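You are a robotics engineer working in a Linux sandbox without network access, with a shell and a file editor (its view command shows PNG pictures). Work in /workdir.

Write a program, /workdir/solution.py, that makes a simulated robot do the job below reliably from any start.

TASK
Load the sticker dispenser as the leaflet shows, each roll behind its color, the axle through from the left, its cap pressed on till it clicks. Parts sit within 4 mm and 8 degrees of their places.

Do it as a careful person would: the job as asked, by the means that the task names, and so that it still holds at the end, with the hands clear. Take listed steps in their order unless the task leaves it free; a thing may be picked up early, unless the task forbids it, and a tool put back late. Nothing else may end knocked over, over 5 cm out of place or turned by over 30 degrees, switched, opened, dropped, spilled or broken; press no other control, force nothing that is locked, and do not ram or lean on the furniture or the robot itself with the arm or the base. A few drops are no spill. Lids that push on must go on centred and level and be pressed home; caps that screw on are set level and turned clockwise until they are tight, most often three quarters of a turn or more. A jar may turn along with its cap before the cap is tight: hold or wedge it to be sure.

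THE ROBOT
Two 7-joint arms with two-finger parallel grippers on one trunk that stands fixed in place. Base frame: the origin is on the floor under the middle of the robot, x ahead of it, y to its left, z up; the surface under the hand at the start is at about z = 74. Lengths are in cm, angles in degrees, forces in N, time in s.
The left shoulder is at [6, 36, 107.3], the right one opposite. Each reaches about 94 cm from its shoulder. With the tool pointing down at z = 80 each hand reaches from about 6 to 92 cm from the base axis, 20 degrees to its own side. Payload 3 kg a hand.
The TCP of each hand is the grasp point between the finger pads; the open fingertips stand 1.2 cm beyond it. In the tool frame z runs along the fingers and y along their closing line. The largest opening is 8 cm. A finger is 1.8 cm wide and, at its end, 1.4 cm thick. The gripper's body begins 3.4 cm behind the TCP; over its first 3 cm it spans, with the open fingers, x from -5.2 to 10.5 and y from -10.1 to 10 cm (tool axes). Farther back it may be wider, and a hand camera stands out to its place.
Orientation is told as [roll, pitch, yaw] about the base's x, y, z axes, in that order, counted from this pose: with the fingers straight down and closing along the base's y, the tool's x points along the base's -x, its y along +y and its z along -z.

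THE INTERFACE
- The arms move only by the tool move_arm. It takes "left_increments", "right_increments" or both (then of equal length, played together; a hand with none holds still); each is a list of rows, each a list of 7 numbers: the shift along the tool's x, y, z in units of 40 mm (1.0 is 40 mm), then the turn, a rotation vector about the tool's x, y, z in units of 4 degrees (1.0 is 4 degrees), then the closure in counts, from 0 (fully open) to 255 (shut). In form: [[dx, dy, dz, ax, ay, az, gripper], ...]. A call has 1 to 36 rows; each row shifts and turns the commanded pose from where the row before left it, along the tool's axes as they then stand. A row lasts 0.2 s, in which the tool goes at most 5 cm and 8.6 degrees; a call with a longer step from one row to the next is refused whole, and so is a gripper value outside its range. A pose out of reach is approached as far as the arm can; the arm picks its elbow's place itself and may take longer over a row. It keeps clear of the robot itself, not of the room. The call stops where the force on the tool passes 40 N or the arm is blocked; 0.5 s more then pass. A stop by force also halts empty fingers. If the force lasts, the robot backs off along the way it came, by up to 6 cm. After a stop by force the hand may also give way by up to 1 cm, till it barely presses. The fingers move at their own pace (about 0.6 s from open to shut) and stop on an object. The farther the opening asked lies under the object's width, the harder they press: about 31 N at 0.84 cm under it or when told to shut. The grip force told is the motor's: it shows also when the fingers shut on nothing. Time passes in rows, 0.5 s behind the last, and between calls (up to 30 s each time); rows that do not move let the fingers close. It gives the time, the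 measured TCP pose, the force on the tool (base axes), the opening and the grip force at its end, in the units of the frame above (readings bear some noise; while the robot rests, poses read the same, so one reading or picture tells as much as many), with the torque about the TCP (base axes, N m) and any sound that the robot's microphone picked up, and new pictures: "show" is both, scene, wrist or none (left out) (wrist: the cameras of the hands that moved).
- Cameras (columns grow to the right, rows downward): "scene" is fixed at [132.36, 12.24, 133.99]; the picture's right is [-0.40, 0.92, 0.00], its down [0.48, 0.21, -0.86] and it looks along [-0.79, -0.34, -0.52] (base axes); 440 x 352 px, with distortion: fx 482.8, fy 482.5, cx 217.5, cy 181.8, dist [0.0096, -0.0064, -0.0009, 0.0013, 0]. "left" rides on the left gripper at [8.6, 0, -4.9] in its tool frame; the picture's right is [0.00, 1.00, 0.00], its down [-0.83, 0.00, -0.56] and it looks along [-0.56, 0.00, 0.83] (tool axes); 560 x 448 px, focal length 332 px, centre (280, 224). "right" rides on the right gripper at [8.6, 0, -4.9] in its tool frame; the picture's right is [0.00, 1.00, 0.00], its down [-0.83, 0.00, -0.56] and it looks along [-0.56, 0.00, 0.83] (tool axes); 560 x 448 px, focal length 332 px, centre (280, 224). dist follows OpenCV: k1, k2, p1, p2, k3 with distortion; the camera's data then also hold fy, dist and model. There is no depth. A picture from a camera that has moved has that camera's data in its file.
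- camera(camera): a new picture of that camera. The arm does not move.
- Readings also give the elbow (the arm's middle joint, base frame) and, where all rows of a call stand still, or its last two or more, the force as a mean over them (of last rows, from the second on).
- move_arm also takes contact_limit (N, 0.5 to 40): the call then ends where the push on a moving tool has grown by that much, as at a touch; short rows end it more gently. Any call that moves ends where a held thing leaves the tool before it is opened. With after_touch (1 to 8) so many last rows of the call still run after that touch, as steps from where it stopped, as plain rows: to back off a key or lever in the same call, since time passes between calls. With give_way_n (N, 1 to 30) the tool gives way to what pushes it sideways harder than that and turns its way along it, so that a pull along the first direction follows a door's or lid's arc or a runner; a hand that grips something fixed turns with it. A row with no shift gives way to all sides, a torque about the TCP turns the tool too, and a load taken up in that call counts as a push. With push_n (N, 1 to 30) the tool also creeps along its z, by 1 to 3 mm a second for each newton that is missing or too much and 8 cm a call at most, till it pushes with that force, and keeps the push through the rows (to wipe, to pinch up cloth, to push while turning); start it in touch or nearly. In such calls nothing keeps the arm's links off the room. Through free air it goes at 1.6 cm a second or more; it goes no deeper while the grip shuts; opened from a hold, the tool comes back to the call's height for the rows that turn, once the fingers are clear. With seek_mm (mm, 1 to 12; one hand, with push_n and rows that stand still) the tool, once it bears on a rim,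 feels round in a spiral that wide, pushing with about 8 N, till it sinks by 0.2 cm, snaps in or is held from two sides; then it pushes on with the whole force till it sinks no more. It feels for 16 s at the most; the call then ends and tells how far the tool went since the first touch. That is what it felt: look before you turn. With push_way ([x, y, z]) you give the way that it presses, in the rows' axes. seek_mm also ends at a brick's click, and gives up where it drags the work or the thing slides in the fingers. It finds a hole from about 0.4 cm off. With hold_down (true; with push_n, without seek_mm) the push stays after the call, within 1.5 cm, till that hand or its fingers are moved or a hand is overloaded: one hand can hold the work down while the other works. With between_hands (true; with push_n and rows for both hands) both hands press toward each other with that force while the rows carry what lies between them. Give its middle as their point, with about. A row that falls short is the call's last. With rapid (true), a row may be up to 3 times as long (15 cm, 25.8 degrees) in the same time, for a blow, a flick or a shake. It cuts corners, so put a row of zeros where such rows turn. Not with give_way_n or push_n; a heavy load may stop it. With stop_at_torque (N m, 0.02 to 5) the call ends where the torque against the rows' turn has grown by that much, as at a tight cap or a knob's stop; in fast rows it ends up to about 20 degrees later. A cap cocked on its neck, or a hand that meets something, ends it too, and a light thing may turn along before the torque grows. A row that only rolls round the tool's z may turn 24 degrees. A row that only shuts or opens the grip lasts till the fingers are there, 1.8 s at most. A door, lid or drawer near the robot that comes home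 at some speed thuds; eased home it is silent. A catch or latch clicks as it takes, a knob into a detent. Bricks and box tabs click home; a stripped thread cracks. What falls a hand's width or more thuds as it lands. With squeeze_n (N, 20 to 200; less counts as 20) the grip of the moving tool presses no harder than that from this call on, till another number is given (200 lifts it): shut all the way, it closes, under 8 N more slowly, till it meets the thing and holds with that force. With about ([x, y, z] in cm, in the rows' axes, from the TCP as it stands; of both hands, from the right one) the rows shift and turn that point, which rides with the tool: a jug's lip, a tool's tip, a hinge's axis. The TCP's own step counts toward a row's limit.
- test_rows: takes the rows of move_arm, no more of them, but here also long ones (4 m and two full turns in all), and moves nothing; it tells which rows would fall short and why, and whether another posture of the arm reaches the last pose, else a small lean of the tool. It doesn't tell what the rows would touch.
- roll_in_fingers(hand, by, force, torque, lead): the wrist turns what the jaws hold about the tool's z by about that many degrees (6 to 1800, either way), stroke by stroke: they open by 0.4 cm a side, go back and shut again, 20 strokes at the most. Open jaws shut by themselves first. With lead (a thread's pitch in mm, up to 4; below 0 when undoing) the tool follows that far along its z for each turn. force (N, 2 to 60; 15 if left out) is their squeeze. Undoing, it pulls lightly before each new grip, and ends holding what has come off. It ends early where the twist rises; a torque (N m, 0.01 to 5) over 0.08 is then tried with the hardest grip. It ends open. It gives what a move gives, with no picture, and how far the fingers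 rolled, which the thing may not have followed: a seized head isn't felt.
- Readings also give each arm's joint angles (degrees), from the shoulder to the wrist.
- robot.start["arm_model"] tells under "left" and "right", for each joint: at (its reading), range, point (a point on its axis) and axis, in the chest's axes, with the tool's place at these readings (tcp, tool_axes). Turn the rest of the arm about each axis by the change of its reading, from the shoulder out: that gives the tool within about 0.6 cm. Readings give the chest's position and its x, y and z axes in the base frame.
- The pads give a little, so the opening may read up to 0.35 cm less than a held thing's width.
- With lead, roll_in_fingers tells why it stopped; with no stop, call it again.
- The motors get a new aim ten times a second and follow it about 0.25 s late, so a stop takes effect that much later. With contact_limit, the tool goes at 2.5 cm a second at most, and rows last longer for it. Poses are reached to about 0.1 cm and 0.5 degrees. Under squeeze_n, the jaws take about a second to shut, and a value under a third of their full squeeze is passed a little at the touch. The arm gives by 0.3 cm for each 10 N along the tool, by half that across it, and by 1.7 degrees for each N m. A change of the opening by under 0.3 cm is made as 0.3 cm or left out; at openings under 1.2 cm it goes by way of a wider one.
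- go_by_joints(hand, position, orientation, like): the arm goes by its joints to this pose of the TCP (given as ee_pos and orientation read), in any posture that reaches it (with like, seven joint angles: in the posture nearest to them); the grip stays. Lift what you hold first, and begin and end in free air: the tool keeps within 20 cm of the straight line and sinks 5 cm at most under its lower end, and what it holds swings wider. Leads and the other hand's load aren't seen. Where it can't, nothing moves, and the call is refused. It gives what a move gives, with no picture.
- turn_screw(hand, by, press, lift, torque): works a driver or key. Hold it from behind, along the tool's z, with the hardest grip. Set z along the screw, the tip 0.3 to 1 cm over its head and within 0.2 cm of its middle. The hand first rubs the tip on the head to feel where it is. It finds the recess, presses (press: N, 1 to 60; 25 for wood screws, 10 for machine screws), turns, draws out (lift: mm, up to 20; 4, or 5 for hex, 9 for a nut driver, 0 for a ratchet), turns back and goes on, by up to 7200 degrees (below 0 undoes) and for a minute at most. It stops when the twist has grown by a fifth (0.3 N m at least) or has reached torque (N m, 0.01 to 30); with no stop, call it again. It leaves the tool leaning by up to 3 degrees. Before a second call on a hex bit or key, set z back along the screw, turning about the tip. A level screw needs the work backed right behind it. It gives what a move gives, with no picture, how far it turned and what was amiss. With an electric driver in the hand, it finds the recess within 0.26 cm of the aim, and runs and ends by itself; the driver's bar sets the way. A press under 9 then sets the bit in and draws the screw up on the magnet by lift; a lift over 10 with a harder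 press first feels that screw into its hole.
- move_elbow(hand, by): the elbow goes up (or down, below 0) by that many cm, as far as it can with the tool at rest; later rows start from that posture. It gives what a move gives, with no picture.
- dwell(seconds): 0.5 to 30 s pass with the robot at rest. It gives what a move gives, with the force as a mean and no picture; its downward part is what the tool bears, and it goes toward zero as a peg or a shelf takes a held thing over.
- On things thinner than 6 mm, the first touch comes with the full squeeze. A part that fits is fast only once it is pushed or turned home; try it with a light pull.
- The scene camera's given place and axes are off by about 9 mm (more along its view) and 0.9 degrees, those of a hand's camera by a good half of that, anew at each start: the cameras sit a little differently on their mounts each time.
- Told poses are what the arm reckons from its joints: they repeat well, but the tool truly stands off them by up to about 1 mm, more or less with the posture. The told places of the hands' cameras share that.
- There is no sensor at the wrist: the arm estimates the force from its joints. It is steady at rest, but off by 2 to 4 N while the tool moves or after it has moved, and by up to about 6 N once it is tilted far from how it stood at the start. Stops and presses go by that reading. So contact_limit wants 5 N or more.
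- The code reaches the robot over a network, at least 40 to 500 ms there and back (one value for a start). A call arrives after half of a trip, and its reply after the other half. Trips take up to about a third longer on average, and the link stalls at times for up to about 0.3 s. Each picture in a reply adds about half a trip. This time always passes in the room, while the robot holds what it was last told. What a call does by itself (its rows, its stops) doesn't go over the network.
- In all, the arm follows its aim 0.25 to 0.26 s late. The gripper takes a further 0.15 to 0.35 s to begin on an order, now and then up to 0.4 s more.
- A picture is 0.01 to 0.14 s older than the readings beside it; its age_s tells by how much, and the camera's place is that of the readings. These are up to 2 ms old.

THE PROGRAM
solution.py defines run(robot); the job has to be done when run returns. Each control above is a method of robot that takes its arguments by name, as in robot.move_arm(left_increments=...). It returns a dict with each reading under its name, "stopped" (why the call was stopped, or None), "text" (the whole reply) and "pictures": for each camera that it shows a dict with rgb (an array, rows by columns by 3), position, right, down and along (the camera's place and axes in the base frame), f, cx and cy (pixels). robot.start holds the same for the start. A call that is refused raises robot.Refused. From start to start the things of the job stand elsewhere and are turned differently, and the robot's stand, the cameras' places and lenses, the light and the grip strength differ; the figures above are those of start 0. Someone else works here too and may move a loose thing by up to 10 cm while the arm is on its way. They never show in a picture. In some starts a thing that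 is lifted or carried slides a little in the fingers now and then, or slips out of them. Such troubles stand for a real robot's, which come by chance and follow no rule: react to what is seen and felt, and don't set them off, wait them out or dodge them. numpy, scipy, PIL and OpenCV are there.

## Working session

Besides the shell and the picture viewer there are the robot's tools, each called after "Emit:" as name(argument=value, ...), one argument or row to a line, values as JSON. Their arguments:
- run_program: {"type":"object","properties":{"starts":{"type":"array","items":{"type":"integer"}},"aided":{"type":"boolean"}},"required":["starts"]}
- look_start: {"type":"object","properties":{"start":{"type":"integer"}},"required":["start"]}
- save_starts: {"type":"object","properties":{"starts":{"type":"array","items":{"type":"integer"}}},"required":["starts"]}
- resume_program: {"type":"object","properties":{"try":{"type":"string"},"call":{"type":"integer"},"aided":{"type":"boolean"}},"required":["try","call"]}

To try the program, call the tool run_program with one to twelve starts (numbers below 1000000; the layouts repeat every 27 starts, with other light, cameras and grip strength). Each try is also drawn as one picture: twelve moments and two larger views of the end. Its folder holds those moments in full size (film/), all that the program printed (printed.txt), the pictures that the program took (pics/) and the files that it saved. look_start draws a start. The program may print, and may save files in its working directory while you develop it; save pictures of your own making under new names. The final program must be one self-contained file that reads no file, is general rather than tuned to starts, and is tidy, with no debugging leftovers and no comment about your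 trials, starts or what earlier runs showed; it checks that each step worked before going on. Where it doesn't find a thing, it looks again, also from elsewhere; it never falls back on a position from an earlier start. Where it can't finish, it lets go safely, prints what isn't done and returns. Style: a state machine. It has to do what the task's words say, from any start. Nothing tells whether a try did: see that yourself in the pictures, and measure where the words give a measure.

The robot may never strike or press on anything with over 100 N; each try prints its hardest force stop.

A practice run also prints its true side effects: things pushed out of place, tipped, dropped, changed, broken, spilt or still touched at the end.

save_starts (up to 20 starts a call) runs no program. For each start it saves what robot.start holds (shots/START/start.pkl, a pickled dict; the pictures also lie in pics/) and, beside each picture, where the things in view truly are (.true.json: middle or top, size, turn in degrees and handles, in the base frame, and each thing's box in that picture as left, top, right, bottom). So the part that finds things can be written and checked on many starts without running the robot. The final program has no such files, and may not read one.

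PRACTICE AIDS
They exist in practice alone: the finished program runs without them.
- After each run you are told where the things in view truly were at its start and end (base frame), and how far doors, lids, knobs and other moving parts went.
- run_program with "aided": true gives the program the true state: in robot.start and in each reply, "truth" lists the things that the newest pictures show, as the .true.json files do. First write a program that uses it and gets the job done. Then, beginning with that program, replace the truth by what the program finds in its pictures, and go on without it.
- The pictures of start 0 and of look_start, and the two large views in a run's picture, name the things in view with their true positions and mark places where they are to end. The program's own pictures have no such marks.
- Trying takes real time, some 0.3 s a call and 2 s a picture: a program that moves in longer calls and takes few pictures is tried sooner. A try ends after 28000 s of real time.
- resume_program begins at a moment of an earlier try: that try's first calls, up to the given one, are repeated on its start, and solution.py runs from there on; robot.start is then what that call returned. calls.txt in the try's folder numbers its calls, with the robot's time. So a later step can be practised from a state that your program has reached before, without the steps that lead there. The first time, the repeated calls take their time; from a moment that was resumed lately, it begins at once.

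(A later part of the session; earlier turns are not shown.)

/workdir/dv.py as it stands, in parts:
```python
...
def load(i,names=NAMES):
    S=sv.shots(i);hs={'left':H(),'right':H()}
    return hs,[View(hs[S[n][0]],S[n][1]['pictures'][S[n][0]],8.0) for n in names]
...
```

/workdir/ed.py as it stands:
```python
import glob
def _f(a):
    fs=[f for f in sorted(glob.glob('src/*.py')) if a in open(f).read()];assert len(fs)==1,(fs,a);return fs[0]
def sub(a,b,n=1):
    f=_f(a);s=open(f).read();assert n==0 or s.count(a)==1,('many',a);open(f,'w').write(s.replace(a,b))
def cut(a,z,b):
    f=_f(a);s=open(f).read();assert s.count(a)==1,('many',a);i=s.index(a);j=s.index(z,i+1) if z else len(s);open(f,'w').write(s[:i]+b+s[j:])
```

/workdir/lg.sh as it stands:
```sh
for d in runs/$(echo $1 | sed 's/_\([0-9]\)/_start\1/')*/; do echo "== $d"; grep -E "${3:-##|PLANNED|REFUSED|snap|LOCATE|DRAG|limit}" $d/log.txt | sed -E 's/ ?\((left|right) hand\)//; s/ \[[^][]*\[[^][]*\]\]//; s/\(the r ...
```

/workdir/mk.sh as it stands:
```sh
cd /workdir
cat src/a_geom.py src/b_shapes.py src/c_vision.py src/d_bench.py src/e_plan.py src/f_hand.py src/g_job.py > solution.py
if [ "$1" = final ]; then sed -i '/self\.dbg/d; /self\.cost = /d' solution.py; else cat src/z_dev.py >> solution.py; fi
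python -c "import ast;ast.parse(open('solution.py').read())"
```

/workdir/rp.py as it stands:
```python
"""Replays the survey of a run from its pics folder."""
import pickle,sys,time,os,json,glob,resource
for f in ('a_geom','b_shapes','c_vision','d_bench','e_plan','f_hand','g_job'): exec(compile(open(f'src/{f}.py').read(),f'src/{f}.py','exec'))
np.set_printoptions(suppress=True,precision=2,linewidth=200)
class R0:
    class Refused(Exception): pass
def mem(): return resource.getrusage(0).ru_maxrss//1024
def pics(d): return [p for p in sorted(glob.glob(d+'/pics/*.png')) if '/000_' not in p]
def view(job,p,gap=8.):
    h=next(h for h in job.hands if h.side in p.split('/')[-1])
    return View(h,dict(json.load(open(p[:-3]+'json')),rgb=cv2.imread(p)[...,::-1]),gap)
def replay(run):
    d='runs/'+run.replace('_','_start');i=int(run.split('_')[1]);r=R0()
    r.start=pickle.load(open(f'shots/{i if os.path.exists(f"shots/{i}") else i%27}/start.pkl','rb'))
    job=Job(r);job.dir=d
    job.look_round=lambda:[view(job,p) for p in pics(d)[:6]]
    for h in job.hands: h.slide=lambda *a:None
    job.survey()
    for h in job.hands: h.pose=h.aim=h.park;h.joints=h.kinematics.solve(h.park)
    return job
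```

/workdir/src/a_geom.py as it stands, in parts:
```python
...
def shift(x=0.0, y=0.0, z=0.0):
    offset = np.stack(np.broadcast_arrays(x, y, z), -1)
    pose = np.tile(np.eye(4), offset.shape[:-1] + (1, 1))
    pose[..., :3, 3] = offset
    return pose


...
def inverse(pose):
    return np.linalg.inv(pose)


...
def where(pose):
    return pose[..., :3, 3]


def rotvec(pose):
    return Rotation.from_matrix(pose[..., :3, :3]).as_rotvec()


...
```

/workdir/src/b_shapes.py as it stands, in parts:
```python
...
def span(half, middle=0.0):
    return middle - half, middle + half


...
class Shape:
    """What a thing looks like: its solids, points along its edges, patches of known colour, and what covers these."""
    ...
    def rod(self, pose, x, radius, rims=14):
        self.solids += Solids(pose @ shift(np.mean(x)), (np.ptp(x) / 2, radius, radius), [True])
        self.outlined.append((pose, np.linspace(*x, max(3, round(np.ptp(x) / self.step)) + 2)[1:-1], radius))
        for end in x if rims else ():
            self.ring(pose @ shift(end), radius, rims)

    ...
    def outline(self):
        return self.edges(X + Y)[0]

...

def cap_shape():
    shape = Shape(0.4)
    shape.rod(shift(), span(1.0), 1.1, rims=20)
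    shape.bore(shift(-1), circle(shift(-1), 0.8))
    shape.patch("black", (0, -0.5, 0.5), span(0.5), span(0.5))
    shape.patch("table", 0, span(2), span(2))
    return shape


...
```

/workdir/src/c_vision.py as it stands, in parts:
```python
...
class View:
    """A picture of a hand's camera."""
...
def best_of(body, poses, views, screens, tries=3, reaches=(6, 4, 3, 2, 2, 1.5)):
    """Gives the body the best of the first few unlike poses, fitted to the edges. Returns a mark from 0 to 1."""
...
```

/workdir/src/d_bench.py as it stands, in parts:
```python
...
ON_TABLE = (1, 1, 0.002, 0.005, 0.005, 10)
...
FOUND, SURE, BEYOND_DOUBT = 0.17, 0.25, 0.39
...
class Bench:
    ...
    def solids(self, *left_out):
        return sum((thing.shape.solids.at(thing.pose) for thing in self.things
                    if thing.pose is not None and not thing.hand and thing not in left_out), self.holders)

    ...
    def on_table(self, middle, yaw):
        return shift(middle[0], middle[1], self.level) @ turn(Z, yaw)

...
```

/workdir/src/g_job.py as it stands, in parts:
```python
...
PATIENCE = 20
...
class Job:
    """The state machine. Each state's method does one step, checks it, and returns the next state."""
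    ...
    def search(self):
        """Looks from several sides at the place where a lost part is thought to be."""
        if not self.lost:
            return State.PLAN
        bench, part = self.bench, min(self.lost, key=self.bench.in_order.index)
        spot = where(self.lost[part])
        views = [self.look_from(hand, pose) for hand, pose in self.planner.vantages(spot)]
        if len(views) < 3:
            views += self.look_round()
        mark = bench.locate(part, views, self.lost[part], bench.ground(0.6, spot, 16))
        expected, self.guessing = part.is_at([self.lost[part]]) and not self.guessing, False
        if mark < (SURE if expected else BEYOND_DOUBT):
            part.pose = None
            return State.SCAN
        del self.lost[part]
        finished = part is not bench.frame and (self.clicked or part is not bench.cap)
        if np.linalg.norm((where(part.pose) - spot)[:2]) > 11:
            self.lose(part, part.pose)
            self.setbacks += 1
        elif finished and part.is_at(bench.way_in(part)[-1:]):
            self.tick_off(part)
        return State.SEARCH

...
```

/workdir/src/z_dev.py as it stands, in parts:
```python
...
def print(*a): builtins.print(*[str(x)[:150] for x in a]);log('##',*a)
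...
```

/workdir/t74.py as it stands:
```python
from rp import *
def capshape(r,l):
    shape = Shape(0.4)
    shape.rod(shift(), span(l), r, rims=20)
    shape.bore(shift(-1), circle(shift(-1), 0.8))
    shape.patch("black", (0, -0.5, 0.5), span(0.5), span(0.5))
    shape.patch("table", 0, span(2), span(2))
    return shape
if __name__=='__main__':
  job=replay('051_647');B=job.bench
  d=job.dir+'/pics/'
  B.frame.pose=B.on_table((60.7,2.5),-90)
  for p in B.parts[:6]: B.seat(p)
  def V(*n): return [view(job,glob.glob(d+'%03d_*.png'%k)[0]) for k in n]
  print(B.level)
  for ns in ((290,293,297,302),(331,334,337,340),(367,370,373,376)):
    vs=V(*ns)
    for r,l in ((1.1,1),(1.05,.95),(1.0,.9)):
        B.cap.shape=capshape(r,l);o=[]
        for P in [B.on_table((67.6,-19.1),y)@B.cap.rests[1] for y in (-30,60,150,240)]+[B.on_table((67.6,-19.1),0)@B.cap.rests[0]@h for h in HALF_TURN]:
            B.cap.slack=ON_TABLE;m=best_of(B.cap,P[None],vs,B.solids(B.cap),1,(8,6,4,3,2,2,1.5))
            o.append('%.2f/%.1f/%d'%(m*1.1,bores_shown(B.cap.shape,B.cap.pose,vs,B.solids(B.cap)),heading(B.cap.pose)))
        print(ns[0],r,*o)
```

```bash
cd /workdir && cat > t75.py <<'E'
from t74 import *
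for run in sys.argv[1:]:
    job=replay(run);B=job.bench;ps=pics(job.dir);vs=[view(job,p) for p in ps[:6]];P0=B.cap.pose;o=[]
    for r,l in ((1.1,1),(1.06,.96),(1.03,.93),(1.0,.9)):
        B.cap.shape=capshape(r,l);B.cap.slack=ON_TABLE
        m=best_of(B.cap,P0[None],vs,B.solids(B.cap),1,(8,6,4,3,2,2,1.5));at=where(B.cap.pose)[:2].copy()
        w=max(best_of(B.cap,(B.on_table(where(P0),y)@B.cap.rests[1])[None],vs,B.solids(B.cap),1,(8,6,4,3,2,2,1.5)) for y in range(0,180,30))
        o.append('%.2f %.2f %.2f'%(m*1.1,w*1.1,np.linalg.norm(at-where(P0)[:2])))
    print(run,' | '.join(o),flush=True)
E
R=$(ls -d runs/045_* runs/048_* runs/050_* runs/051_* | sed 's/runs\///; s/start//' | grep -v 613); export OMP_NUM_THREADS=1
python t75.py $(echo "$R" | awk 'NR%2') > /tmp/a1 2>&1 & python t75.py $(echo "$R" | awk 'NR%2==0') > /tmp/a2 2>&1; wait; sort /tmp/a1 /tmp/a2
```

```text
045_600 0.54 0.35 0.02 | 0.68 0.41 0.02 | 0.72 0.45 0.01 | 0.68 0.46 0.01
045_601 0.66 0.38 0.01 | 0.78 0.44 0.04 | 0.77 0.48 0.05 | 0.68 0.48 0.06
045_602 0.65 0.46 0.01 | 0.75 0.53 0.03 | 0.74 0.53 0.02 | 0.65 0.50 0.02
045_603 0.71 0.43 0.04 | 0.81 0.49 0.05 | 0.80 0.50 0.06 | 0.70 0.51 0.06
045_604 0.62 0.42 0.01 | 0.75 0.50 0.02 | 0.75 0.54 0.02 | 0.66 0.54 0.02
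045_605 0.59 0.39 0.02 | 0.72 0.45 0.03 | 0.76 0.48 0.05 | 0.72 0.51 0.08
045_606 0.74 0.43 0.01 | 0.80 0.49 0.02 | 0.77 0.54 0.05 | 0.71 0.53 0.08
045_607 0.56 0.37 0.02 | 0.70 0.45 0.01 | 0.73 0.48 0.01 | 0.69 0.50 0.04
045_608 0.62 0.42 0.01 | 0.74 0.48 0.03 | 0.73 0.49 0.04 | 0.64 0.49 0.05
045_609 0.65 0.41 0.01 | 0.72 0.44 0.01 | 0.69 0.46 0.01 | 0.59 0.48 0.03
045_610 0.59 0.37 0.04 | 0.73 0.41 0.03 | 0.76 0.46 0.05 | 0.73 0.46 0.08
045_611 0.58 0.36 0.05 | 0.73 0.44 0.01 | 0.77 0.47 0.02 | 0.72 0.47 0.03
048_612 0.61 0.39 0.01 | 0.72 0.42 0.03 | 0.75 0.44 0.05 | 0.70 0.44 0.06
048_614 0.68 0.42 0.00 | 0.75 0.47 0.03 | 0.71 0.47 0.03 | 0.62 0.48 0.05
048_615 0.64 0.39 0.01 | 0.75 0.42 0.00 | 0.73 0.45 0.01 | 0.66 0.46 0.02
048_616 0.60 0.39 0.02 | 0.73 0.45 0.01 | 0.74 0.46 0.01 | 0.68 0.46 0.01
048_617 0.57 0.35 0.01 | 0.66 0.39 0.04 | 0.70 0.41 0.05 | 0.67 0.43 0.05
048_618 0.74 0.48 0.00 | 0.83 0.53 0.02 | 0.78 0.56 0.02 | 0.66 0.56 0.04
048_619 0.49 0.33 0.02 | 0.64 0.38 0.08 | 0.72 0.42 0.10 | 0.73 0.44 0.10
048_620 0.67 0.42 0.02 | 0.77 0.49 0.05 | 0.78 0.52 0.05 | 0.74 0.54 0.06
048_621 0.58 0.36 0.01 | 0.68 0.41 0.04 | 0.69 0.44 0.03 | 0.64 0.46 0.03
048_622 0.59 0.38 0.05 | 0.71 0.42 0.02 | 0.73 0.46 0.02 | 0.67 0.46 0.02
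048_623 0.63 0.39 0.01 | 0.71 0.44 0.02 | 0.69 0.46 0.02 | 0.61 0.47 0.05
050_624 0.66 0.43 0.00 | 0.78 0.49 0.02 | 0.77 0.51 0.02 | 0.68 0.51 0.03
050_625 0.53 0.33 0.03 | 0.65 0.38 0.07 | 0.69 0.41 0.07 | 0.67 0.44 0.08
050_626 0.69 0.41 0.00 | 0.78 0.47 0.03 | 0.74 0.49 0.03 | 0.64 0.49 0.02
050_627 0.60 0.35 0.01 | 0.73 0.42 0.02 | 0.74 0.45 0.01 | 0.67 0.45 0.01
050_628 0.64 0.39 0.01 | 0.76 0.47 0.03 | 0.76 0.48 0.02 | 0.66 0.48 0.03
050_629 0.59 0.40 0.01 | 0.73 0.49 0.02 | 0.75 0.55 0.03 | 0.70 0.56 0.03
050_630 0.60 0.37 0.02 | 0.72 0.44 0.08 | 0.77 0.48 0.10 | 0.74 0.48 0.10
050_631 0.64 0.42 0.01 | 0.75 0.49 0.04 | 0.75 0.54 0.06 | 0.68 0.54 0.07
050_632 0.62 0.41 0.01 | 0.74 0.46 0.03 | 0.76 0.51 0.05 | 0.71 0.52 0.07
050_633 0.62 0.42 0.01 | 0.69 0.45 0.02 | 0.70 0.50 0.04 | 0.69 0.52 0.08
050_634 0.54 0.35 0.02 | 0.65 0.42 0.02 | 0.69 0.47 0.03 | 0.68 0.51 0.03
050_640 0.67 0.42 0.02 | 0.72 0.46 0.02 | 0.69 0.48 0.04 | 0.68 0.49 0.10
051_641 0.59 0.37 0.02 | 0.71 0.42 0.00 | 0.72 0.44 0.01 | 0.67 0.46 0.01
051_642 0.62 0.38 0.00 | 0.73 0.42 0.02 | 0.73 0.45 0.03 | 0.70 0.48 0.06
051_643 0.59 0.35 0.03 | 0.73 0.40 0.01 | 0.76 0.42 0.02 | 0.72 0.44 0.04
051_644 0.68 0.41 0.01 | 0.78 0.46 0.04 | 0.76 0.48 0.06 | 0.67 0.49 0.08
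051_645 0.69 0.42 0.01 | 0.82 0.49 0.02 | 0.80 0.52 0.02 | 0.68 0.52 0.04
051_646 0.53 0.35 0.04 | 0.69 0.39 0.01 | 0.75 0.43 0.02 | 0.72 0.44 0.03
051_647 0.56 0.39 0.05 | 0.69 0.46 0.05 | 0.73 0.49 0.06 | 0.71 0.50 0.06
051_648 0.60 0.38 0.02 | 0.68 0.43 0.02 | 0.70 0.46 0.04 | 0.65 0.48 0.05
051_649 0.62 0.38 0.01 | 0.72 0.42 0.00 | 0.72 0.46 0.02 | 0.66 0.46 0.03
051_650 0.57 0.37 0.03 | 0.67 0.40 0.01 | 0.68 0.43 0.01 | 0.63 0.44 0.01
051_651 0.71 0.46 0.01 | 0.78 0.51 0.03 | 0.75 0.53 0.04 | 0.65 0.52 0.03
051_652 0.50 0.34 0.02 | 0.65 0.40 0.01 | 0.69 0.45 0.01 | 0.67 0.47 0.03
```

```bash
cd /workdir && cat > q.py <<'E'
from ed import *
sub('''def cap_shape():
    shape = Shape(0.4)
    shape.rod(shift(), span(1.0), 1.1, rims=20)
''','''def cap_shape():
    """The cap is drawn half a millimetre slimmer than it is: light bleeds over a black thing's outline."""
    shape = Shape(0.4)
    shape.rod(shift(), span(0.95), 1.05, rims=20)
''')
sub('''"""Looks from several sides at the place where a lost part is thought to be."""''','''"""Looks from several sides at where a lost part is thought to be; less proof will do as the search wears on."""''')
sub("if mark < (SURE if expected else BEYOND_DOUBT):","if mark < (SURE if expected else BEYOND_DOUBT - 0.1 * self.setbacks / PATIENCE):")
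E
python q.py; sh mk.sh; awk 'length>120' src/[a-g]*.py; cat src/z_dev.py
```

```text
import pickle,time,traceback,builtins
np.set_printoptions(suppress=True,precision=2,linewidth=220)
LOG=open('log.txt','w');REC=[];LAST={}
def log(*a): builtins.print(*a,file=LOG,flush=True)
def print(*a): builtins.print(*[str(x)[:150] for x in a]);log('##',*a)
class Spy:
    def __init__(s,r): s.r=r;s.start=r.start;s.Refused=r.Refused;s.n=0
    def __getattr__(s,k):
        def call(**a):
            try: r=getattr(s.r,k)(**a)
            except s.Refused as e: log('  REFUSED',k,str(e)[:200]);raise
            s.n+=1
            if k=='camera': LAST.update(truth=r.get('truth',[]),pic=r['pictures'][a['camera']],n=s.n)
            elif k!='dwell':
                for h in ('left','right'):
                    if h+'_increments' in a or a.get('hand')==h:
                        log(f'  {s.n}',k[:2],h[0],r['time_s'],r[h+'_ee_pos'],'F',r[h+'_wrist_force'],'g',r[h+'_finger_gap'],[round(v) for v in r[h+'_joint angles']] if k[0]=='g' else '',(r['stopped'] or '').replace('the force on the tool changed by as much as was asked','TOUCH').replace('; the commanded pose is now the measured one','').replace("; the commanded pose now lies on the row's line",'').replace('stopped in ','')[:90],r.get('heard') or '')
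            return r
        return call
_look=Hand.look
def look(h):
    v=_look(h);v.raw=dict(pic={k:x for k,x in LAST['pic'].items() if k!='rgb'},truth=LAST['truth'],gap=v.gap,side=h.side,n=LAST['n']);cv2.imwrite('p%d.png'%LAST['n'],LAST['pic']['rgb'][...,::-1]);return v
Hand.look=look
def _wrap(cls,name):
    f=getattr(cls,name)
    def g(self,*a,**k):
        t=time.process_time()
        try: return f(self,*a,**k)
        finally:
            c=self.choice
            if name=='plan' and c and c.origin is None and c.part.pose is not None: log('PLANNED',c.part.name,c.hand.side,'' if c.placing is c.part.fitting else 'turn%s'%[k for k,t in enumerate(c.part.turnings) if t is c.placing],[g is c.grasp for g in c.placing.grasps].index(True),where(c.pick),'->',where(c.site),round(float(heading(c.site))),'%.0fs'%(time.process_time()-t))
    setattr(cls,name,lambda self,*a,**k:(log(name.upper()),LAST.update(state=name,job=self),g(self,*a,**k))[2])
for st in State:
    if st is not State.END: _wrap(Job,st.name.lower())
WORD={'frame':'frame','left plate':'plate','right plate':'plate','axle':'dispenser axle','cap':'cap','guide bar':'bar','leaflet':'leaflet',**{c+' roll':c for c in BAYS}}
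def _err(thing,view,truth=None):
    T=[t for t in truth or view.raw['truth'] if WORD[thing.name] in t['name']]
    if thing.pose is None: return 'none '+str([(t['centre'],t['yaw'],t['tilt']) for t in T])
    P=thing.placed(view)@shift(0,0,3*(thing.name=='frame'))
    if not T: return 'at %s %.1f tilt %.1f'%(where(P),heading(P),np.degrees(np.arcsin(P[2,0])))
    t=min(T,key=lambda t:np.linalg.norm(t['centre']-where(P)))
    return 'err %s yaw %.1f tilt %.1f/%s'%(P[:3,:3].T@(where(P)-t['centre']),(heading(P)-t['yaw']+45)%90-45,np.degrees(np.arcsin(np.clip(P[2,0],-1,1))),t.get('tilt'))
def _state(b): return dict(level=b.level,solids=[vars(s) for s in (b.holders,b.bounds,b.margins)],things=[(t.pose,t.hand and t.hand.side,getattr(t,'seated',0)) for t in b.things],hands={h.side:(h.mount.pose,h.table_colour) for h in LAST['job'].hands},state=LAST['state'])
_refit=Bench.refit
def refit(b,thing,poses,view,slack,*a):
    st=_state(b);p0=thing.pose;e0=_err(thing,view) if thing.hand else '';m=_refit(b,thing,poses,view,slack,*a)
    d=inverse(p0)@thing.pose
    log('TRACK',len(REC),LAST['state'][:4],thing.name,'held' if thing.hand else '','%.2f'%thing.mark,'moved',where(d),np.degrees(rotvec(d)).round(1),_err(thing,view),'PRIOR '+e0 if e0 else '')
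    REC.append(dict(st,name=thing.name,views=[view.raw],result=thing.pose,mark=thing.mark,slack=slack))
    return m
Bench.refit=refit
_slid=Bench.regauge
def slid(b,p,v):
    st=_state(b);p0=p.pose;e0=_err(p,v);p.mark=0;_slid(b,p,v)
    log('HELD',len(REC),LAST['state'][:4],p.name,'%.2f'%p.mark,e0);REC.append(dict(st,name=p.name,views=[v.raw],result=p.pose,mark=p.mark,slack=IN_FINGERS))
    if p.pose is not p0: log('## SLID',p.name,'%.2f %.0f'%apart(p0,p.pose),_err(p,v),'PRIOR',e0)
Bench.regauge=slid
DROPS={};STOP=None
_carry=Job.carry;DROPPED=collections.Counter()
def _drop(job):
    c=job.choice;h=c.hand
    if 'rng' not in LAST: LAST['rng']=np.random.default_rng(int(sum(job.robot.start['left_ee_pos'])*100+job.robot.start['pictures']['left']['rgb'].sum()))
    rng=LAST['rng'];DROPPED[c.part]+=1
    if DROPPED[c.part]<=1+(c.part.name=='cap') and rng.random()<DROPS.get(c.part.name,0):
        goal=job.tool_poses()[0];t=max(0,rng.uniform(-.5,.3))
        j=h.joints*(1-t)+t*h.kinematics.solve(goal);p=h.kinematics.forward(j)[0] if t else raised(h.aim,-rng.uniform(1,7))
        job.travel(h,p) if t else h.slide(p)
        log('## DROP',c.part.name,round(t,2),where(p))
        v=unit(where(goal)-where(c.origin))*[1,1,0]*4*t*(1-t)*rng.random()*8+(t==0)*5*Z+rng.normal(size=3)*[.5,.5,0]
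        h.opening=min(8,c.grasp.width+1.2);h.slide(shift(*v)@p,np.linalg.norm(v)/4+1e-3);h.grip(0)
        raise Setback('dropped')
    return _carry(job)
Job.carry=_drop
_insert=Job.insert;SKEW=False
def _skew(job):
    c=job.choice;b=job.bench.bar
    if SKEW and c.placing is b.fitting and 'skewed' not in LAST:
        LAST['skewed']=1;rng=LAST['rng'];a=rng.uniform(0,6.3);d=shift(.42*np.cos(a),.36*np.sin(a),-.5)@turn(Z,rng.uniform(-1.5,1.5));log('## SKEW',where(d),heading(d))
        b.pose=b.pose@d;doubt,b.doubt=b.doubt,None
        try: return _insert(job)
        finally: b.doubt=doubt
    return _insert(job)
Job.insert=_skew
_site=Planner.site;FDRAG=False
def _nosite(p):
    if FDRAG and 'fdrag' not in LAST: LAST['fdrag']=1;return None
    return _site(p)
Planner.site=_nosite
_due=Job.due
Job.due=lambda j:(lambda p:None if p and p.name==STOP else p)(_due(j))
_locate=Bench.locate
def locate(b,thing,views,last,spots):
    st=_state(b);t=time.process_time();m=_locate(b,thing,views,last,spots);T=[t for v in views for t in v.raw['truth']]
    log('LOCATE',len(REC),thing.name,len(views),'%.2f'%m,str(b.dbg).replace('np.float64(','').replace(')',''),_err(thing,views[-1],T)[:150],where(thing.pose))
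    scan=LAST['state']=='scan'
    REC.append(dict(st,name=thing.name,views=[v.raw for v in views],result=thing.pose,mark=m,middle=(65,-5) if scan else where(last),last=last,reach=50 if scan else 16))
    return m
Bench.locate=locate
_run=run
def run(robot):
    try: _run(Spy(robot))
    except Exception: builtins.print(traceback.format_exc()[-900:]);log('## CRASH')
    pickle.dump(REC,open('rec.pkl','wb'))
```

Emit:
run_program(
  starts=[647],
)

```text
start 647: the program ran to its end; ended at 985 s after 606 calls; force stops 3, the hardest at 40 N; side effects: none; picture: runs/052_start647/film.png
truly, at the start (base frame, cm): dispenser frame middle [81.8, 5.7, 77.0], turned -16.0 degrees; green sticker roll middle [77.3, -22.4, 77.7], turned 53.0 degrees; yellow sticker roll middle [77.8, -10.4, 77.7], turned 53.0 degrees; red sticker roll middle [77.5, -16.4, 77.7], turned 54.0 degrees; spacer plate middle [71.0, 23.1, 78.3], turned -92.0 degrees; spacer plate middle [70.8, 18.6, 78.3], turned -92.0 degrees; dispenser axle middle [69.8, 5.9, 76.3], turned -2.0 degrees; guide bar middle [61.2, -13.4, 74.7], turned -77.0 degrees; axle cap middle [68.5, -14.1, 75.0], turned -125.0 degrees; cherry lip balm middle [58.2, 49.4, 80.6], turned -92.0 degrees; cherry lip balm middle [64.2, 49.2, 80.6], turned -92.0 degrees; apricot lip balm middle [70.2, 48.9, 80.6], turned -92.0 degrees; apricot lip balm middle [76.2, 48.7, 80.6], turned -92.0 degrees; blueberry lip balm middle [82.2, 48.5, 80.6], turned -92.0 degrees; rack post middle [75.4, 57.9, 76.5], turned -92.0 degrees; blueberry lip balm middle [88.2, 48.3, 80.6], turned -92.0 degrees
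truly, at the end (base frame, cm): dispenser frame middle [60.7, 2.9, 77.0], turned -91.0 degrees; green sticker roll middle [62.2, 7.1, 78.3], turned -1.0 degrees; yellow sticker roll middle [62.1, 2.8, 78.3], turned -1.0 degrees; red sticker roll middle [62.1, -1.0, 78.3], turned -1.0 degrees; spacer plate middle [62.1, 0.9, 78.9], turned -91.0 degrees; spacer plate middle [62.1, 4.9, 78.9], turned -91.0 degrees; dispenser axle middle [62.1, 3.1, 78.3], turned -1.0 degrees; guide bar middle [57.3, 3.0, 77.3], turned -91.0 degrees; axle cap middle [62.0, -4.2, 78.3], turned 179.0 degrees
Setback in APPROACH: the frame is not where it should be
Setback in DRAG: stopped in row 10 (left hand): the force on the tool passed its limit at 40 N (the readings are from after the stop); the commanded p
Setback in GRASP: stopped in row 6 (left hand): the held thing left the tool; the commanded pose is now the measured one
Setback in INSERT: stopped in row 2 (right hand): the force on the tool passed its limit at 40 N (the readings are from after the stop); the commanded
Setback in INSERT: stopped in row 2 (right hand): the force on the tool passed its limit at 40 N (the readings are from after the stop); the commanded
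Setback in INSERT: the guide bar does not go in
The dispenser is loaded.
```

```bash
cd /workdir && sh lg.sh 052 170 | head -70
```

```text
== runs/052_start647/
PLANNED frame left 1 [82.25 6.93 76.54] -> [60.5 3. 73.86] -90 16s
## APPROACH: the frame is not where it should be
LOCATE 1 frame 3 0.47 at [82.88 0.37 76.86] -16.1 tilt 0.0 [82.88 0.37 73.86]
PLANNED frame left 1 [83.27 1.72 76.54] -> [60.5 3. 73.86] -90 14s
DRAG
 49 mo l 116.9 [75.96, 11.9, 79.47] F [-1.6, 1.9, 0.4] g 0.51 row 10: the force on the tool passed its limit at 40 N 
## DRAG: stopped in row 10: the force on the tool passed its limit at 40 N 
LOCATE 2 frame 4 0.41 at [80.83 8.56 76.86] -16.9 tilt 0.0 [80.83 8.56 73.86]
PLANNED frame left 0 [81.24 9.9 76.54] -> [60.5 3. 73.86] -90 15s
PLANNED left plate left 0 [70.89 18.59 80.66] -> [60.38 3.16 73.86] -90 1s
PLANNED right plate left 0 [71.23 23.31 80.66] -> [60.38 3.23 73.86] -90 0s
## GRASP: stopped in row 6: the held thing left the tool
LOCATE 12 right plate 4 0.38 at [72.93 23.05 78.26] -90.6 tilt -2.4 [72.93 23.05 78.26]
LOCATE 13 right plate 6 0.59 at [73.25 23.25 77.56] 88.4 tilt 0.0 [73.25 23.25 77.56]
LOCATE 14 right plate 4 0.36 at [72.81 23.1 78.01] -91.9 tilt 3.2 [72.81 23.1 78.01]
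LOCATE 15 right plate 6 0.62 at [73.07 23.04 77.56] 87.8 tilt 0.0 [73.07 23.04 77.56]
LOCATE 16 right plate 4 0.35 at [72.89 22.93 78.16] 88.3 tilt 0.0 [72.89 22.93 78.16]
LOCATE 17 right plate 6 0.70 at [73.25 23.21 77.56] -92.0 tilt 0.0 [73.25 23.21 77.56]
LOCATE 18 right plate 4 0.36 at [72.79 23.07 78.04] 88.7 tilt 2.6 [72.79 23.07 78.04]
PLANNED right plate left 0 [72.83 22.96 80.54] -> [60.38 3.23 73.86] -90 0s
PLANNED green roll right 1 [ 77.1 -22.38 78.21] -> [60.37 3.21 73.86] -90 0s
PLANNED yellow roll right 1 [ 77.62 -10.48 78.21] -> [60.59 3.54 73.86] -90 0s
PLANNED red roll right 1 [ 77.35 -16.45 78.21] -> [60.62 3.57 73.86] -90 0s
PLANNED axle left 1 [70.13 12.84 76.17] -> [60.66 3.52 73.86] -90 0s
PLANNED cap right turn[0] 0 [ 68.39 -14.17 75.56] -> [ 69. -12. 73.86] -90 1s
PLANNED cap right 1 [ 68.64 -12.73 75.51] -> [60.82 3.05 73.86] -91 0s
 442 mo l 763.4 [62.53, 12.11, 78.49] F [1.3, 19.2, -3.3] g 0.0 snap
 442 mo r 763.4 [62.09, -4.56, 78.81] F [-9.8, -18.7, 4.4] g 2.04 snap
PLANNED guide bar right 3 [ 61.21 -13.22 75.81] -> [60.84 3. 73.86] -91 0s
 479 mo r 816.4 [57.29, 3.12, 80.34] F [0.3, 0.3, 0.6] g 1.29 row 2: the force on the tool passed its limit at 40 N 
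## INSERT: stopped in row 2: the force on the tool passed its limit at 40 N 
 503 mo r 842.6 [57.15, 3.19, 80.35] F [-0.2, -0.5, 0.7] g 1.29 row 2: the force on the tool passed its limit at 40 N 
## INSERT: stopped in row 2: the force on the tool passed its limit at 40 N 
LOCATE 62 guide bar 4 0.44 at [ 61.24 -13.34 74.56] -78.0 tilt 0.0 [ 61.24 -13.34 74.56]
PLANNED guide bar right 3 [ 61.24 -13.34 75.81] -> [60.71 3.13 73.86] -91 0s
## INSERT: the guide bar does not go in
## SLID guide bar 0.35 1 at [52.8 3.79 84.85] -91.9 tilt 0.7 PRIOR at [52.78 3.56 84.58] -91.4 tilt -0.1
## The dispenser is loaded.
```

View /workdir/runs/052_start647/film.png

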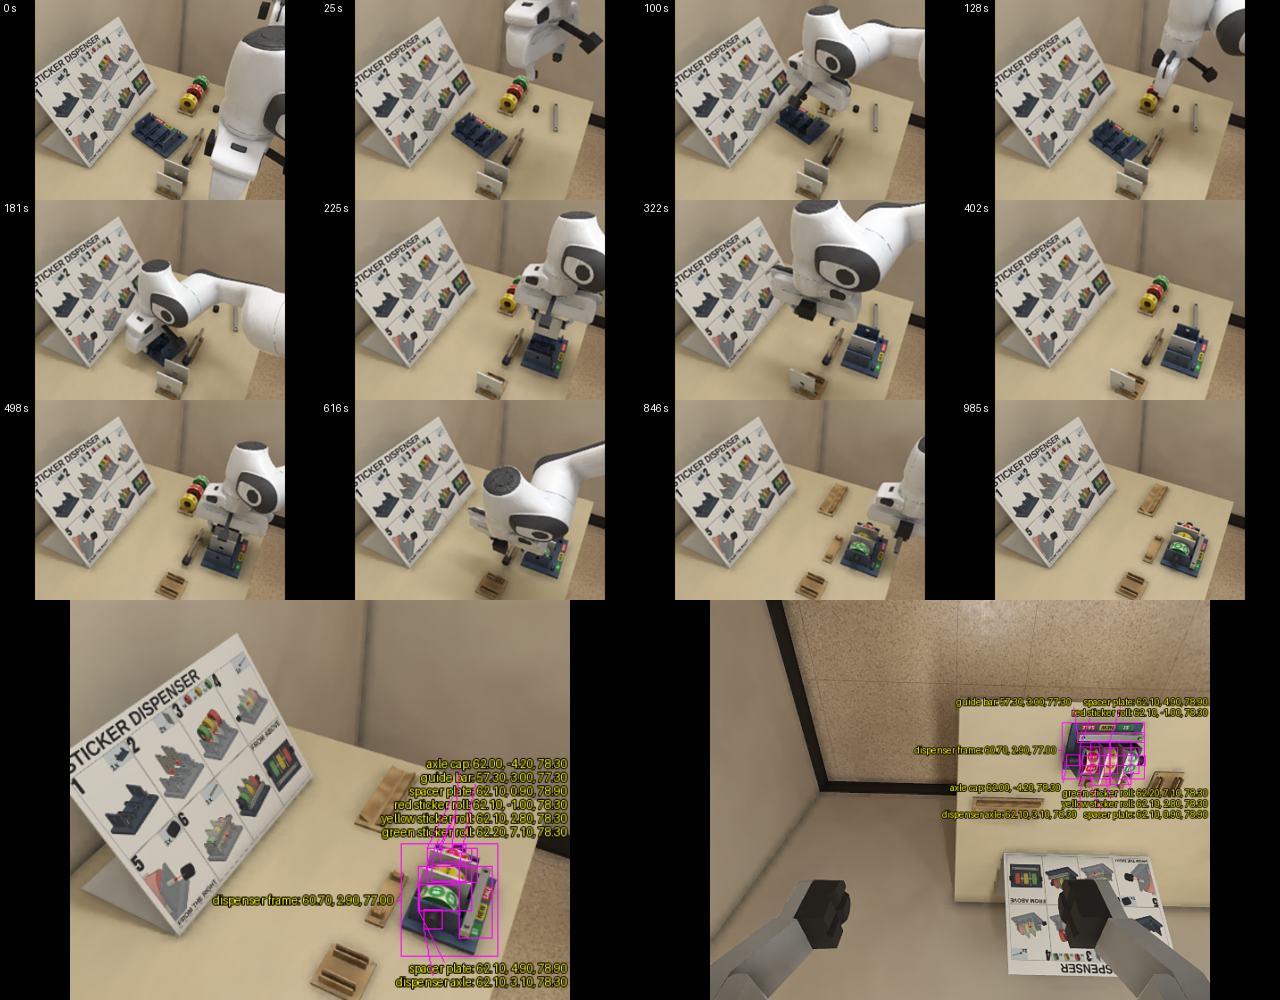

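```bash
cd /workdir && L=runs/052_start647/log.txt; n=$(grep -n "PLANNED guide bar" $L | head -1 | cut -d: -f1); tail -n +$n $L | grep -v " go " | sed 's/  */ /g; s/(the readings.*//; s/ ([a-z]* hand)//' | cut -c1-135 | head -125; echo; grep -A14 "^DRAG" $L | cut -c1-130
```

```text
PLANNED guide bar right 3 [ 61.21 -13.22 75.81] -> [60.84 3. 73.86] -91 0s
APPROACH
TRACK 57 appr guide bar 0.35 moved [-0.25 0.06 -0. ] [ 0. -0. -0.3] at [ 61.21 -13.47 74.56] 102.6 tilt 0.0 
GRASP
 456 mo r 785.8 [61.22, -13.48, 84.8] F [0.5, 0.5, 1.7] g 7.99 
 457 mo r 787.2 [61.22, -13.47, 84.8] F [0.5, 0.5, 1.7] g 3.37 
 458 mo r 791.5 [61.22, -13.47, 75.82] F [-0.5, -0.3, 1.1] g 3.37 
 459 mo r 793.0 [61.2, -13.47, 75.81] F [-0.6, -0.2, 1.0] g 1.33 
 460 mo r 794.8 [61.22, -13.5, 84.76] F [0.2, -0.8, -1.2] g 1.33 
 461 mo r 795.9 [61.23, -13.5, 87.76] F [-0.5, 0.9, -0.7] g 1.33 
CARRY
HELD 58 carr guide bar 0.47 at [52.92 3.38 84.63] -90.8 tilt 0.1
TRACK 59 carr frame 0.34 moved [-0.14 -0.15 -0. ] [ 0. -0. -0.4] at [60.69 3.15 76.86] -91.3 tilt -0.0 
 465 mo r 800.1 [52.85, 3.31, 86.4] F [0.4, -0.4, -0.9] g 1.29 
INSERT
 466 mo r 803.8 [57.22, 3.21, 80.57] F [0.2, 0.6, 0.0] g 1.29 
 467 mo r 804.6 [57.34, 3.27, 80.49] F [-0.1, -0.6, 0.0] g 1.29 
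 468 mo r 805.5 [57.27, 3.22, 80.51] F [0.5, -0.5, -0.1] g 1.29 
 469 mo r 806.9 [57.33, 3.27, 80.33] F [0.1, -0.9, 0.4] g 1.29 row 3: TOUCH, as far along as the tool got 
 470 mo r 807.8 [57.19, 3.2, 80.51] F [-0.3, -0.4, -0.2] g 1.29 
 471 mo r 808.6 [57.29, 3.3, 80.51] F [-1.0, -0.9, 0.3] g 1.29 
 472 mo r 809.5 [57.26, 3.4, 80.46] F [-1.0, -0.2, 0.0] g 1.29 
 473 mo r 810.4 [57.24, 3.37, 80.54] F [-0.4, -0.2, 0.5] g 1.29 
 474 mo r 811.8 [57.25, 3.4, 80.33] F [0.8, 0.6, 0.7] g 1.29 row 3: TOUCH, as far along as the tool got 
 475 mo r 812.6 [57.31, 3.33, 80.52] F [0.3, 1.0, -0.4] g 1.29 
 476 mo r 813.6 [57.21, 3.04, 80.51] F [0.2, 0.3, -0.2] g 1.29 
 477 mo r 814.5 [57.31, 3.13, 80.45] F [-0.1, 0.2, -0.3] g 1.29 
 478 mo r 815.4 [57.29, 3.1, 80.58] F [-0.1, 0.6, 0.2] g 1.29 
 479 mo r 816.4 [57.29, 3.12, 80.34] F [0.3, 0.3, 0.6] g 1.29 row 2: the force on the tool passed its limit at 40 N 
## Setback in INSERT: stopped in row 2: the force on the tool passed its limit at 40 N 
RECOVER
 480 mo r 817.4 [57.29, 3.12, 80.34] F [0.3, 0.4, 0.7] g 1.29 
 481 mo r 818.2 [57.24, 3.21, 80.52] F [0.3, 0.3, 0.0] g 1.29 
 482 mo r 819.9 [52.75, 3.29, 86.39] F [0.3, -0.1, -0.2] g 1.29 
CARRY
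 483 mo r 820.8 [52.78, 3.29, 86.4] F [0.0, -0.4, -0.1] g 1.29 
HELD 60 carr guide bar 0.48 at [52.8 3.53 84.61] -91.5 tilt -0.1
TRACK 61 carr frame 0.34 moved [ 0.02 0.02 -0. ] [ 0. -0. 0.] at [60.7 3.13 76.86] -91.3 tilt -0.0 
 485 mo r 822.3 [52.78, 3.3, 86.4] F [0.0, -0.3, 0.0] g 1.29 
INSERT
 486 mo r 825.9 [57.3, 3.13, 80.58] F [-1.5, -0.1, 1.0] g 1.29 
 487 mo r 826.8 [57.26, 3.22, 80.46] F [-0.8, -0.7, 0.6] g 1.29 
 488 mo r 828.2 [57.33, 3.3, 80.33] F [-0.3, -0.3, -0.5] g 1.29 row 3: TOUCH, as far along as the tool got 
 489 mo r 829.1 [57.19, 3.11, 80.49] F [0.0, 0.6, -1.1] g 1.29 
 490 mo r 830.0 [57.36, 3.3, 80.5] F [-0.1, 0.8, -0.4] g 1.29 
 491 mo r 831.0 [57.29, 3.43, 80.51] F [-0.2, 0.6, -0.3] g 1.29 
 492 mo r 831.8 [57.25, 3.32, 80.54] F [0.4, 0.2, -0.1] g 1.29 
 493 mo r 833.2 [57.32, 3.4, 80.34] F [0.0, 0.7, 0.2] g 1.29 row 3: TOUCH, as far along as the tool got 
 494 mo r 834.1 [57.22, 3.26, 80.44] F [0.6, 0.1, -0.4] g 1.29 
 495 mo r 835.0 [57.31, 3.1, 80.52] F [0.5, 0.8, -0.3] g 1.29 
 496 mo r 835.8 [57.2, 3.05, 80.51] F [0.4, 0.5, -0.6] g 1.29 
 497 mo r 836.7 [57.36, 3.0, 80.48] F [0.3, 1.0, 0.4] g 1.29 
 498 mo r 838.1 [57.4, 3.11, 80.34] F [-0.5, 0.3, 0.9] g 1.29 row 3: TOUCH, as far along as the tool got 
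 499 mo r 839.0 [57.16, 2.98, 80.49] F [-0.2, 0.0, 0.7] g 1.29 
 500 mo r 839.9 [57.15, 3.2, 80.48] F [-0.6, 0.0, 1.6] g 1.29 
 501 mo r 840.7 [57.19, 3.21, 80.56] F [-0.1, -0.2, 1.3] g 1.29 
 502 mo r 841.6 [57.11, 3.13, 80.46] F [-0.1, -0.5, 1.7] g 1.29 
 503 mo r 842.6 [57.15, 3.19, 80.35] F [-0.2, -0.5, 0.7] g 1.29 row 2: the force on the tool passed its limit at 40 N 
## Setback in INSERT: stopped in row 2: the force on the tool passed its limit at 40 N 
RECOVER
 504 mo r 843.5 [57.15, 3.19, 80.33] F [-0.3, -0.6, 0.7] g 1.29 
 505 mo r 844.5 [57.29, 3.22, 80.53] F [-0.5, -0.1, 0.5] g 1.29 
 506 mo r 846.2 [52.79, 3.28, 86.4] F [0.2, -0.3, -0.7] g 1.29 
PUT_BACK
 509 mo r 854.5 [61.24, -13.41, 76.03] F [-0.8, -2.0, 4.5] g 1.29 
 510 mo r 856.1 [61.23, -13.42, 76.02] F [-0.3, -1.6, 0.7] g 3.4 
 511 mo r 858.4 [61.19, -13.46, 87.76] F [0.2, 0.5, 0.0] g 3.4 
SEARCH
 514 mo r 864.5 [54.18, -13.39, 96.99] F [-0.2, -0.4, 0.7] g 7.99 
 526 mo l 885.4 [61.19, -6.39, 96.95] F [-0.5, -1.8, -1.7] g 7.99 
LOCATE 62 guide bar 4 0.44 [0.44, 0.42, 0.41, 0.11, 0.43, 0.1, 0.14, [0.54, 0.52]] at [ 61.24 -13.34 74.56] -78.0 tilt 0.0 [ 61.24 -13.
SEARCH
PLAN
PLANNED guide bar right 3 [ 61.24 -13.34 75.81] -> [60.71 3.13 73.86] -91 0s
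APPROACH
TRACK 63 appr guide bar 0.34 moved [0.13 0.02 0. ] [ 0. -0. 0.3] at [ 61.24 -13.47 74.56] -78.3 tilt -0.0 
GRASP
 533 mo r 898.7 [61.22, -13.44, 84.79] F [0.0, 0.3, 1.2] g 7.99 
 534 mo r 900.4 [61.22, -13.44, 84.79] F [0.0, -0.2, 1.1] g 3.43 
 535 mo r 904.6 [61.22, -13.44, 75.82] F [-0.2, -0.1, 0.8] g 3.43 
 536 mo r 905.9 [61.21, -13.43, 75.82] F [-0.5, -0.2, 1.1] g 1.33 
 537 mo r 907.8 [61.22, -13.47, 84.78] F [0.5, 0.7, -0.3] g 1.33 
 538 mo r 908.8 [61.21, -13.45, 87.82] F [-0.3, -0.1, -0.6] g 1.33 
CARRY
HELD 64 carr guide bar 0.42 at [52.77 3.56 84.61] -91.5 tilt -0.1
TRACK 65 carr frame 0.36 moved [-0.03 -0. -0. ] [ 0. -0. -0.] at [60.71 3.15 76.86] -91.3 tilt -0.0 
 542 mo r 913.2 [52.76, 3.3, 86.37] F [-0.5, -0.9, 0.7] g 1.33 
INSERT
 543 mo r 916.9 [57.34, 3.2, 80.52] F [-0.9, 0.0, 0.7] g 1.33 
 544 mo r 917.8 [57.2, 3.26, 80.54] F [-1.1, -0.3, 0.3] g 1.33 
 545 mo r 918.6 [57.31, 3.27, 80.52] F [-1.1, -0.5, 0.5] g 1.33 
 546 mo r 919.5 [57.36, 3.19, 80.5] F [-1.2, 0.4, 0.8] g 1.33 
 547 mo r 921.0 [57.31, 3.26, 80.09] F [-1.7, 0.3, 1.4] g 1.33 row 3: TOUCH, as far along as the tool got 
 548 mo r 921.9 [57.25, 3.1, 80.47] F [-0.4, -0.2, -0.5] g 1.33 
 549 mo r 922.7 [57.32, 3.42, 80.53] F [-0.2, -0.7, 0.0] g 1.33 
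 550 mo r 923.6 [57.31, 3.43, 80.54] F [0.4, -0.1, 0.0] g 1.33 
 551 mo r 924.5 [57.27, 3.28, 80.53] F [0.3, 0.2, 0.1] g 1.33 
 552 mo r 926.0 [57.31, 3.39, 80.12] F [-0.1, 0.4, 0.9] g 1.33 row 3: TOUCH, as far along as the tool got 
 553 mo r 926.9 [57.29, 3.35, 80.43] F [0.1, 0.0, -0.2] g 1.33 
 554 mo r 928.0 [57.22, 2.98, 80.52] F [0.0, 0.5, -0.2] g 1.33 
 555 mo r 928.8 [57.31, 3.17, 80.56] F [-0.7, 0.2, 0.0] g 1.33 
 556 mo r 929.7 [57.32, 3.11, 80.53] F [-0.3, -0.1, 0.3] g 1.33 
 557 mo r 931.2 [57.3, 3.13, 80.09] F [-0.5, -1.0, 2.4] g 1.33 row 3: TOUCH, as far along as the tool got 
 558 mo r 932.0 [57.24, 2.94, 80.48] F [0.1, 0.4, 0.4] g 1.33 
 559 mo r 933.1 [57.19, 3.31, 80.59] F [0.2, 0.3, 1.4] g 1.33 
 560 mo r 934.0 [57.08, 3.28, 80.45] F [0.1, 0.6, 1.5] g 1.33 
 561 mo r 934.8 [57.15, 3.19, 80.55] F [0.0, 0.2, 0.9] g 1.33 
 562 mo r 936.3 [57.28, 3.28, 80.09] F [-0.2, -0.4, 1.0] g 1.33 row 3: TOUCH, as far along as the tool got 
 563 mo r 937.2 [57.05, 3.15, 80.44] F [-0.2, -0.9, 0.7] g 1.33 
 564 mo r 938.1 [57.39, 3.18, 80.6] F [-1.1, -0.8, 0.6] g 1.33 
 565 mo r 938.9 [57.4, 3.27, 80.6] F [-3.1, -1.0, 3.1] g 1.33 
 566 mo r 939.8 [57.4, 3.27, 80.6] F [-5.5, -1.8, 5.4] g 1.33 
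 567 mo r 941.1 [57.5, 3.21, 80.06] F [-0.6, -0.6, 1.9] g 1.33 row 3: TOUCH, as far along as the tool got 
 568 mo r 942.0 [57.38, 3.24, 80.54] F [-0.8, -0.7, 0.5] g 1.33 
 569 mo r 942.9 [57.15, 3.41, 80.48] F [-0.2, -1.1, 0.7] g 1.33 
 570 mo r 943.7 [57.15, 3.42, 80.47] F [-0.1, -0.9, 0.8] g 1.33 
 571 mo r 944.6 [57.03, 3.47, 80.58] F [0.3, -1.3, 0.7] g 1.33 
 572 mo r 946.2 [57.09, 3.51, 80.05] F [0.5, -1.5, 1.4] g 1.33 row 3: TOUCH, as far along as the tool got 
 573 mo r 947.2 [57.02, 3.4, 80.55] F [-0.1, -0.8, 0.1] g 1.33 
 574 mo r 948.1 [57.39, 3.05, 80.5] F [-1.7, -0.6, 1.3] g 1.33 
 575 mo r 948.9 [57.5, 3.04, 80.58] F [-3.0, -0.5, 2.1] g 1.33 
 576 mo r 949.9 [57.48, 3.02, 80.53] F [-5.3, 0.5, 3.9] g 1.33 
 577 mo r 951.2 [57.56, 2.93, 79.96] F [-0.9, 0.6, 1.1] g 1.33 row 3: TOUCH, as far along as the tool got 
 578 mo r 952.3 [57.46, 3.13, 80.5] F [-0.1, 0.7, -1.4] g 1.33 
 579 mo r 953.1 [57.08, 2.97, 80.54] F [-0.2, -0.1, 0.1] g 1.33 

DRAG
  42 go l 99.8 [77.71, 3.35, 88.42] F [1.2, -0.9, -1.0] g 7.99 [25, 59, 0, 54, 0, 67, -82]  
  44 mo l 102.8 [77.71, 3.35, 88.42] F [1.2, -1.0, -1.1] g 2.52   
  45 mo l 107.0 [77.71, 3.33, 79.45] F [-1.0, -1.0, -1.7] g 2.52   
  46 mo l 108.3 [77.75, 3.31, 79.5] F [1.4, -1.9, -1.6] g 0.51   
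  47 mo l 111.0 [77.01, 5.77, 79.48] F [-2.2, -9.6, -1.2] g 0.51   
  48 mo l 113.8 [76.5, 8.82, 79.46] F [-2.3, -8.3, 0.2] g 0.51   
  49 mo l 116.9 [75.96, 11.9, 79.47] F [-1.6, 1.9, 0.4] g 0.51  row 10 (left hand): the force on the tool passed its limit at 40 N
  50 mo l 118.2 [75.99, 11.8, 79.47] F [0.3, 0.3, -0.6] g 2.52   
## Setback in DRAG: stopped in row 10 (left hand): the force on the tool passed its limit at 40 N (the readings are from after the
RECOVER
  51 mo l 120.7 [77.65, 3.26, 88.4] F [0.2, -1.8, -0.9] g 2.52   
SEARCH
  52 go l 124.2 [41.95, 30.02, 129.96] F [-0.1, -0.1, -0.1] g 2.52 [9, -32, 0, 116, 0, 96, 9]  
  54 go r 128.1 [69.89, 0.44, 96.73] F [0.3, 0.7, -0.6] g 7.99 [29, 37, 1, 82, -4, 58, 32]  
```

```bash
cd /workdir && cat > t76.py <<'E'
from rp import *
o=[]
for d in sorted(glob.glob('shots/*'),key=lambda s:int(s[6:])):
    s=pickle.load(open(d+'/start.pkl','rb'));r=R0();r.start=s;job=Job(r);row=[int(d[6:])]
    for h in job.hands:
        v=View(h,s['pictures'][h.side],8);e=inverse(h.pose)@v.tool;row+=[*where(e),*np.degrees(rotvec(e))]
    o.append(row)
o=np.array(o);print(len(o),abs(o).max(0));print(o[abs(o[:,1:4]).max(1)>.05][:10])
E
python t76.py; grep -n -B3 -A3 "HELD 60" runs/052_start647/log.txt | cut -c1-150; python - <<'E'
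import pickle
R=pickle.load(open('/workdir/runs/052_start647/rec.pkl','rb'))
print(R[60]['views'][0])
E
```

```text
51 [443.     0.11   0.07   0.09   0.12   0.17   0.15   0.15   0.17   0.25   0.15   0.16   0.16]
[[ 0.    0.08 -0.01  0.06  0.08 -0.    0.12 -0.07 -0.13  0.17  0.04  0.    0.11]
 [ 1.    0.09  0.04  0.07  0.02  0.04 -0.   -0.07 -0.14  0.16  0.02 -0.   -0.05]
 [ 2.    0.08 -0.01  0.06  0.08  0.05  0.1  -0.08 -0.17  0.17  0.08  0.01  0.07]
 [ 3.    0.06  0.04  0.09 -0.08  0.05 -0.09 -0.08 -0.13  0.15 -0.05  0.02 -0.05]
 [ 4.    0.07  0.01  0.05 -0.08  0.07 -0.01 -0.11 -0.17  0.19 -0.03  0.06  0.03]
 [ 5.    0.07  0.02  0.06 -0.    0.   -0.06 -0.07 -0.12  0.16 -0.01  0.03 -0.05]
 [ 6.    0.07  0.05  0.08  0.    0.09 -0.07 -0.06 -0.15  0.15  0.01  0.12 -0.07]
 [ 7.    0.1   0.02  0.06 -0.12  0.09  0.09 -0.07 -0.13  0.16 -0.15 -0.01  0.07]
 [ 8.    0.1   0.05  0.05 -0.05  0.04 -0.03 -0.11 -0.16  0.16  0.    0.1  -0.01]
 [ 9.    0.04  0.02  0.05 -0.03  0.1  -0.08 -0.08 -0.15  0.17 -0.04  0.09  0.02]]
497-  482 mo r 819.9 [52.75, 3.29, 86.39] F [0.3, -0.1, -0.2] g 1.29   
498-CARRY
499-  483 mo r 820.8 [52.78, 3.29, 86.4] F [0.0, -0.4, -0.1] g 1.29   
500:HELD 60 carr guide bar 0.48 at [52.8   3.53 84.61] -91.5 tilt -0.1
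501-TRACK 61 carr frame  0.34 moved [ 0.02  0.02 -0.  ] [ 0. -0.  0.] at [60.7   3.13 76.86] -91.3 tilt -0.0 
502-  485 mo r 822.3 [52.78, 3.3, 86.4] F [0.0, -0.3, 0.0] g 1.29   
503-INSERT
{'pic': {'position': array([52.57, -5.08, 90.74]), 'right': array([-0.9997,  0.0257, -0.0021]), 'down': array([0.02  , 0.8252, 0.5645]), 'along': array([ 0.0162,  0.5644, -0.8254]), 'f': 332.4, 'cx': 280.0, 'cy': 224.0, 'age_s': 0.037}, 'truth': [], 'gap': 1.29, 'side': 'right', 'n': 484}
```

Emit:
save_starts(
  starts=[647],
)

```text
shots/647: start.pkl, pics/000_scene.true.json, pics/000_right.true.json, pics/000_left.true.json
```

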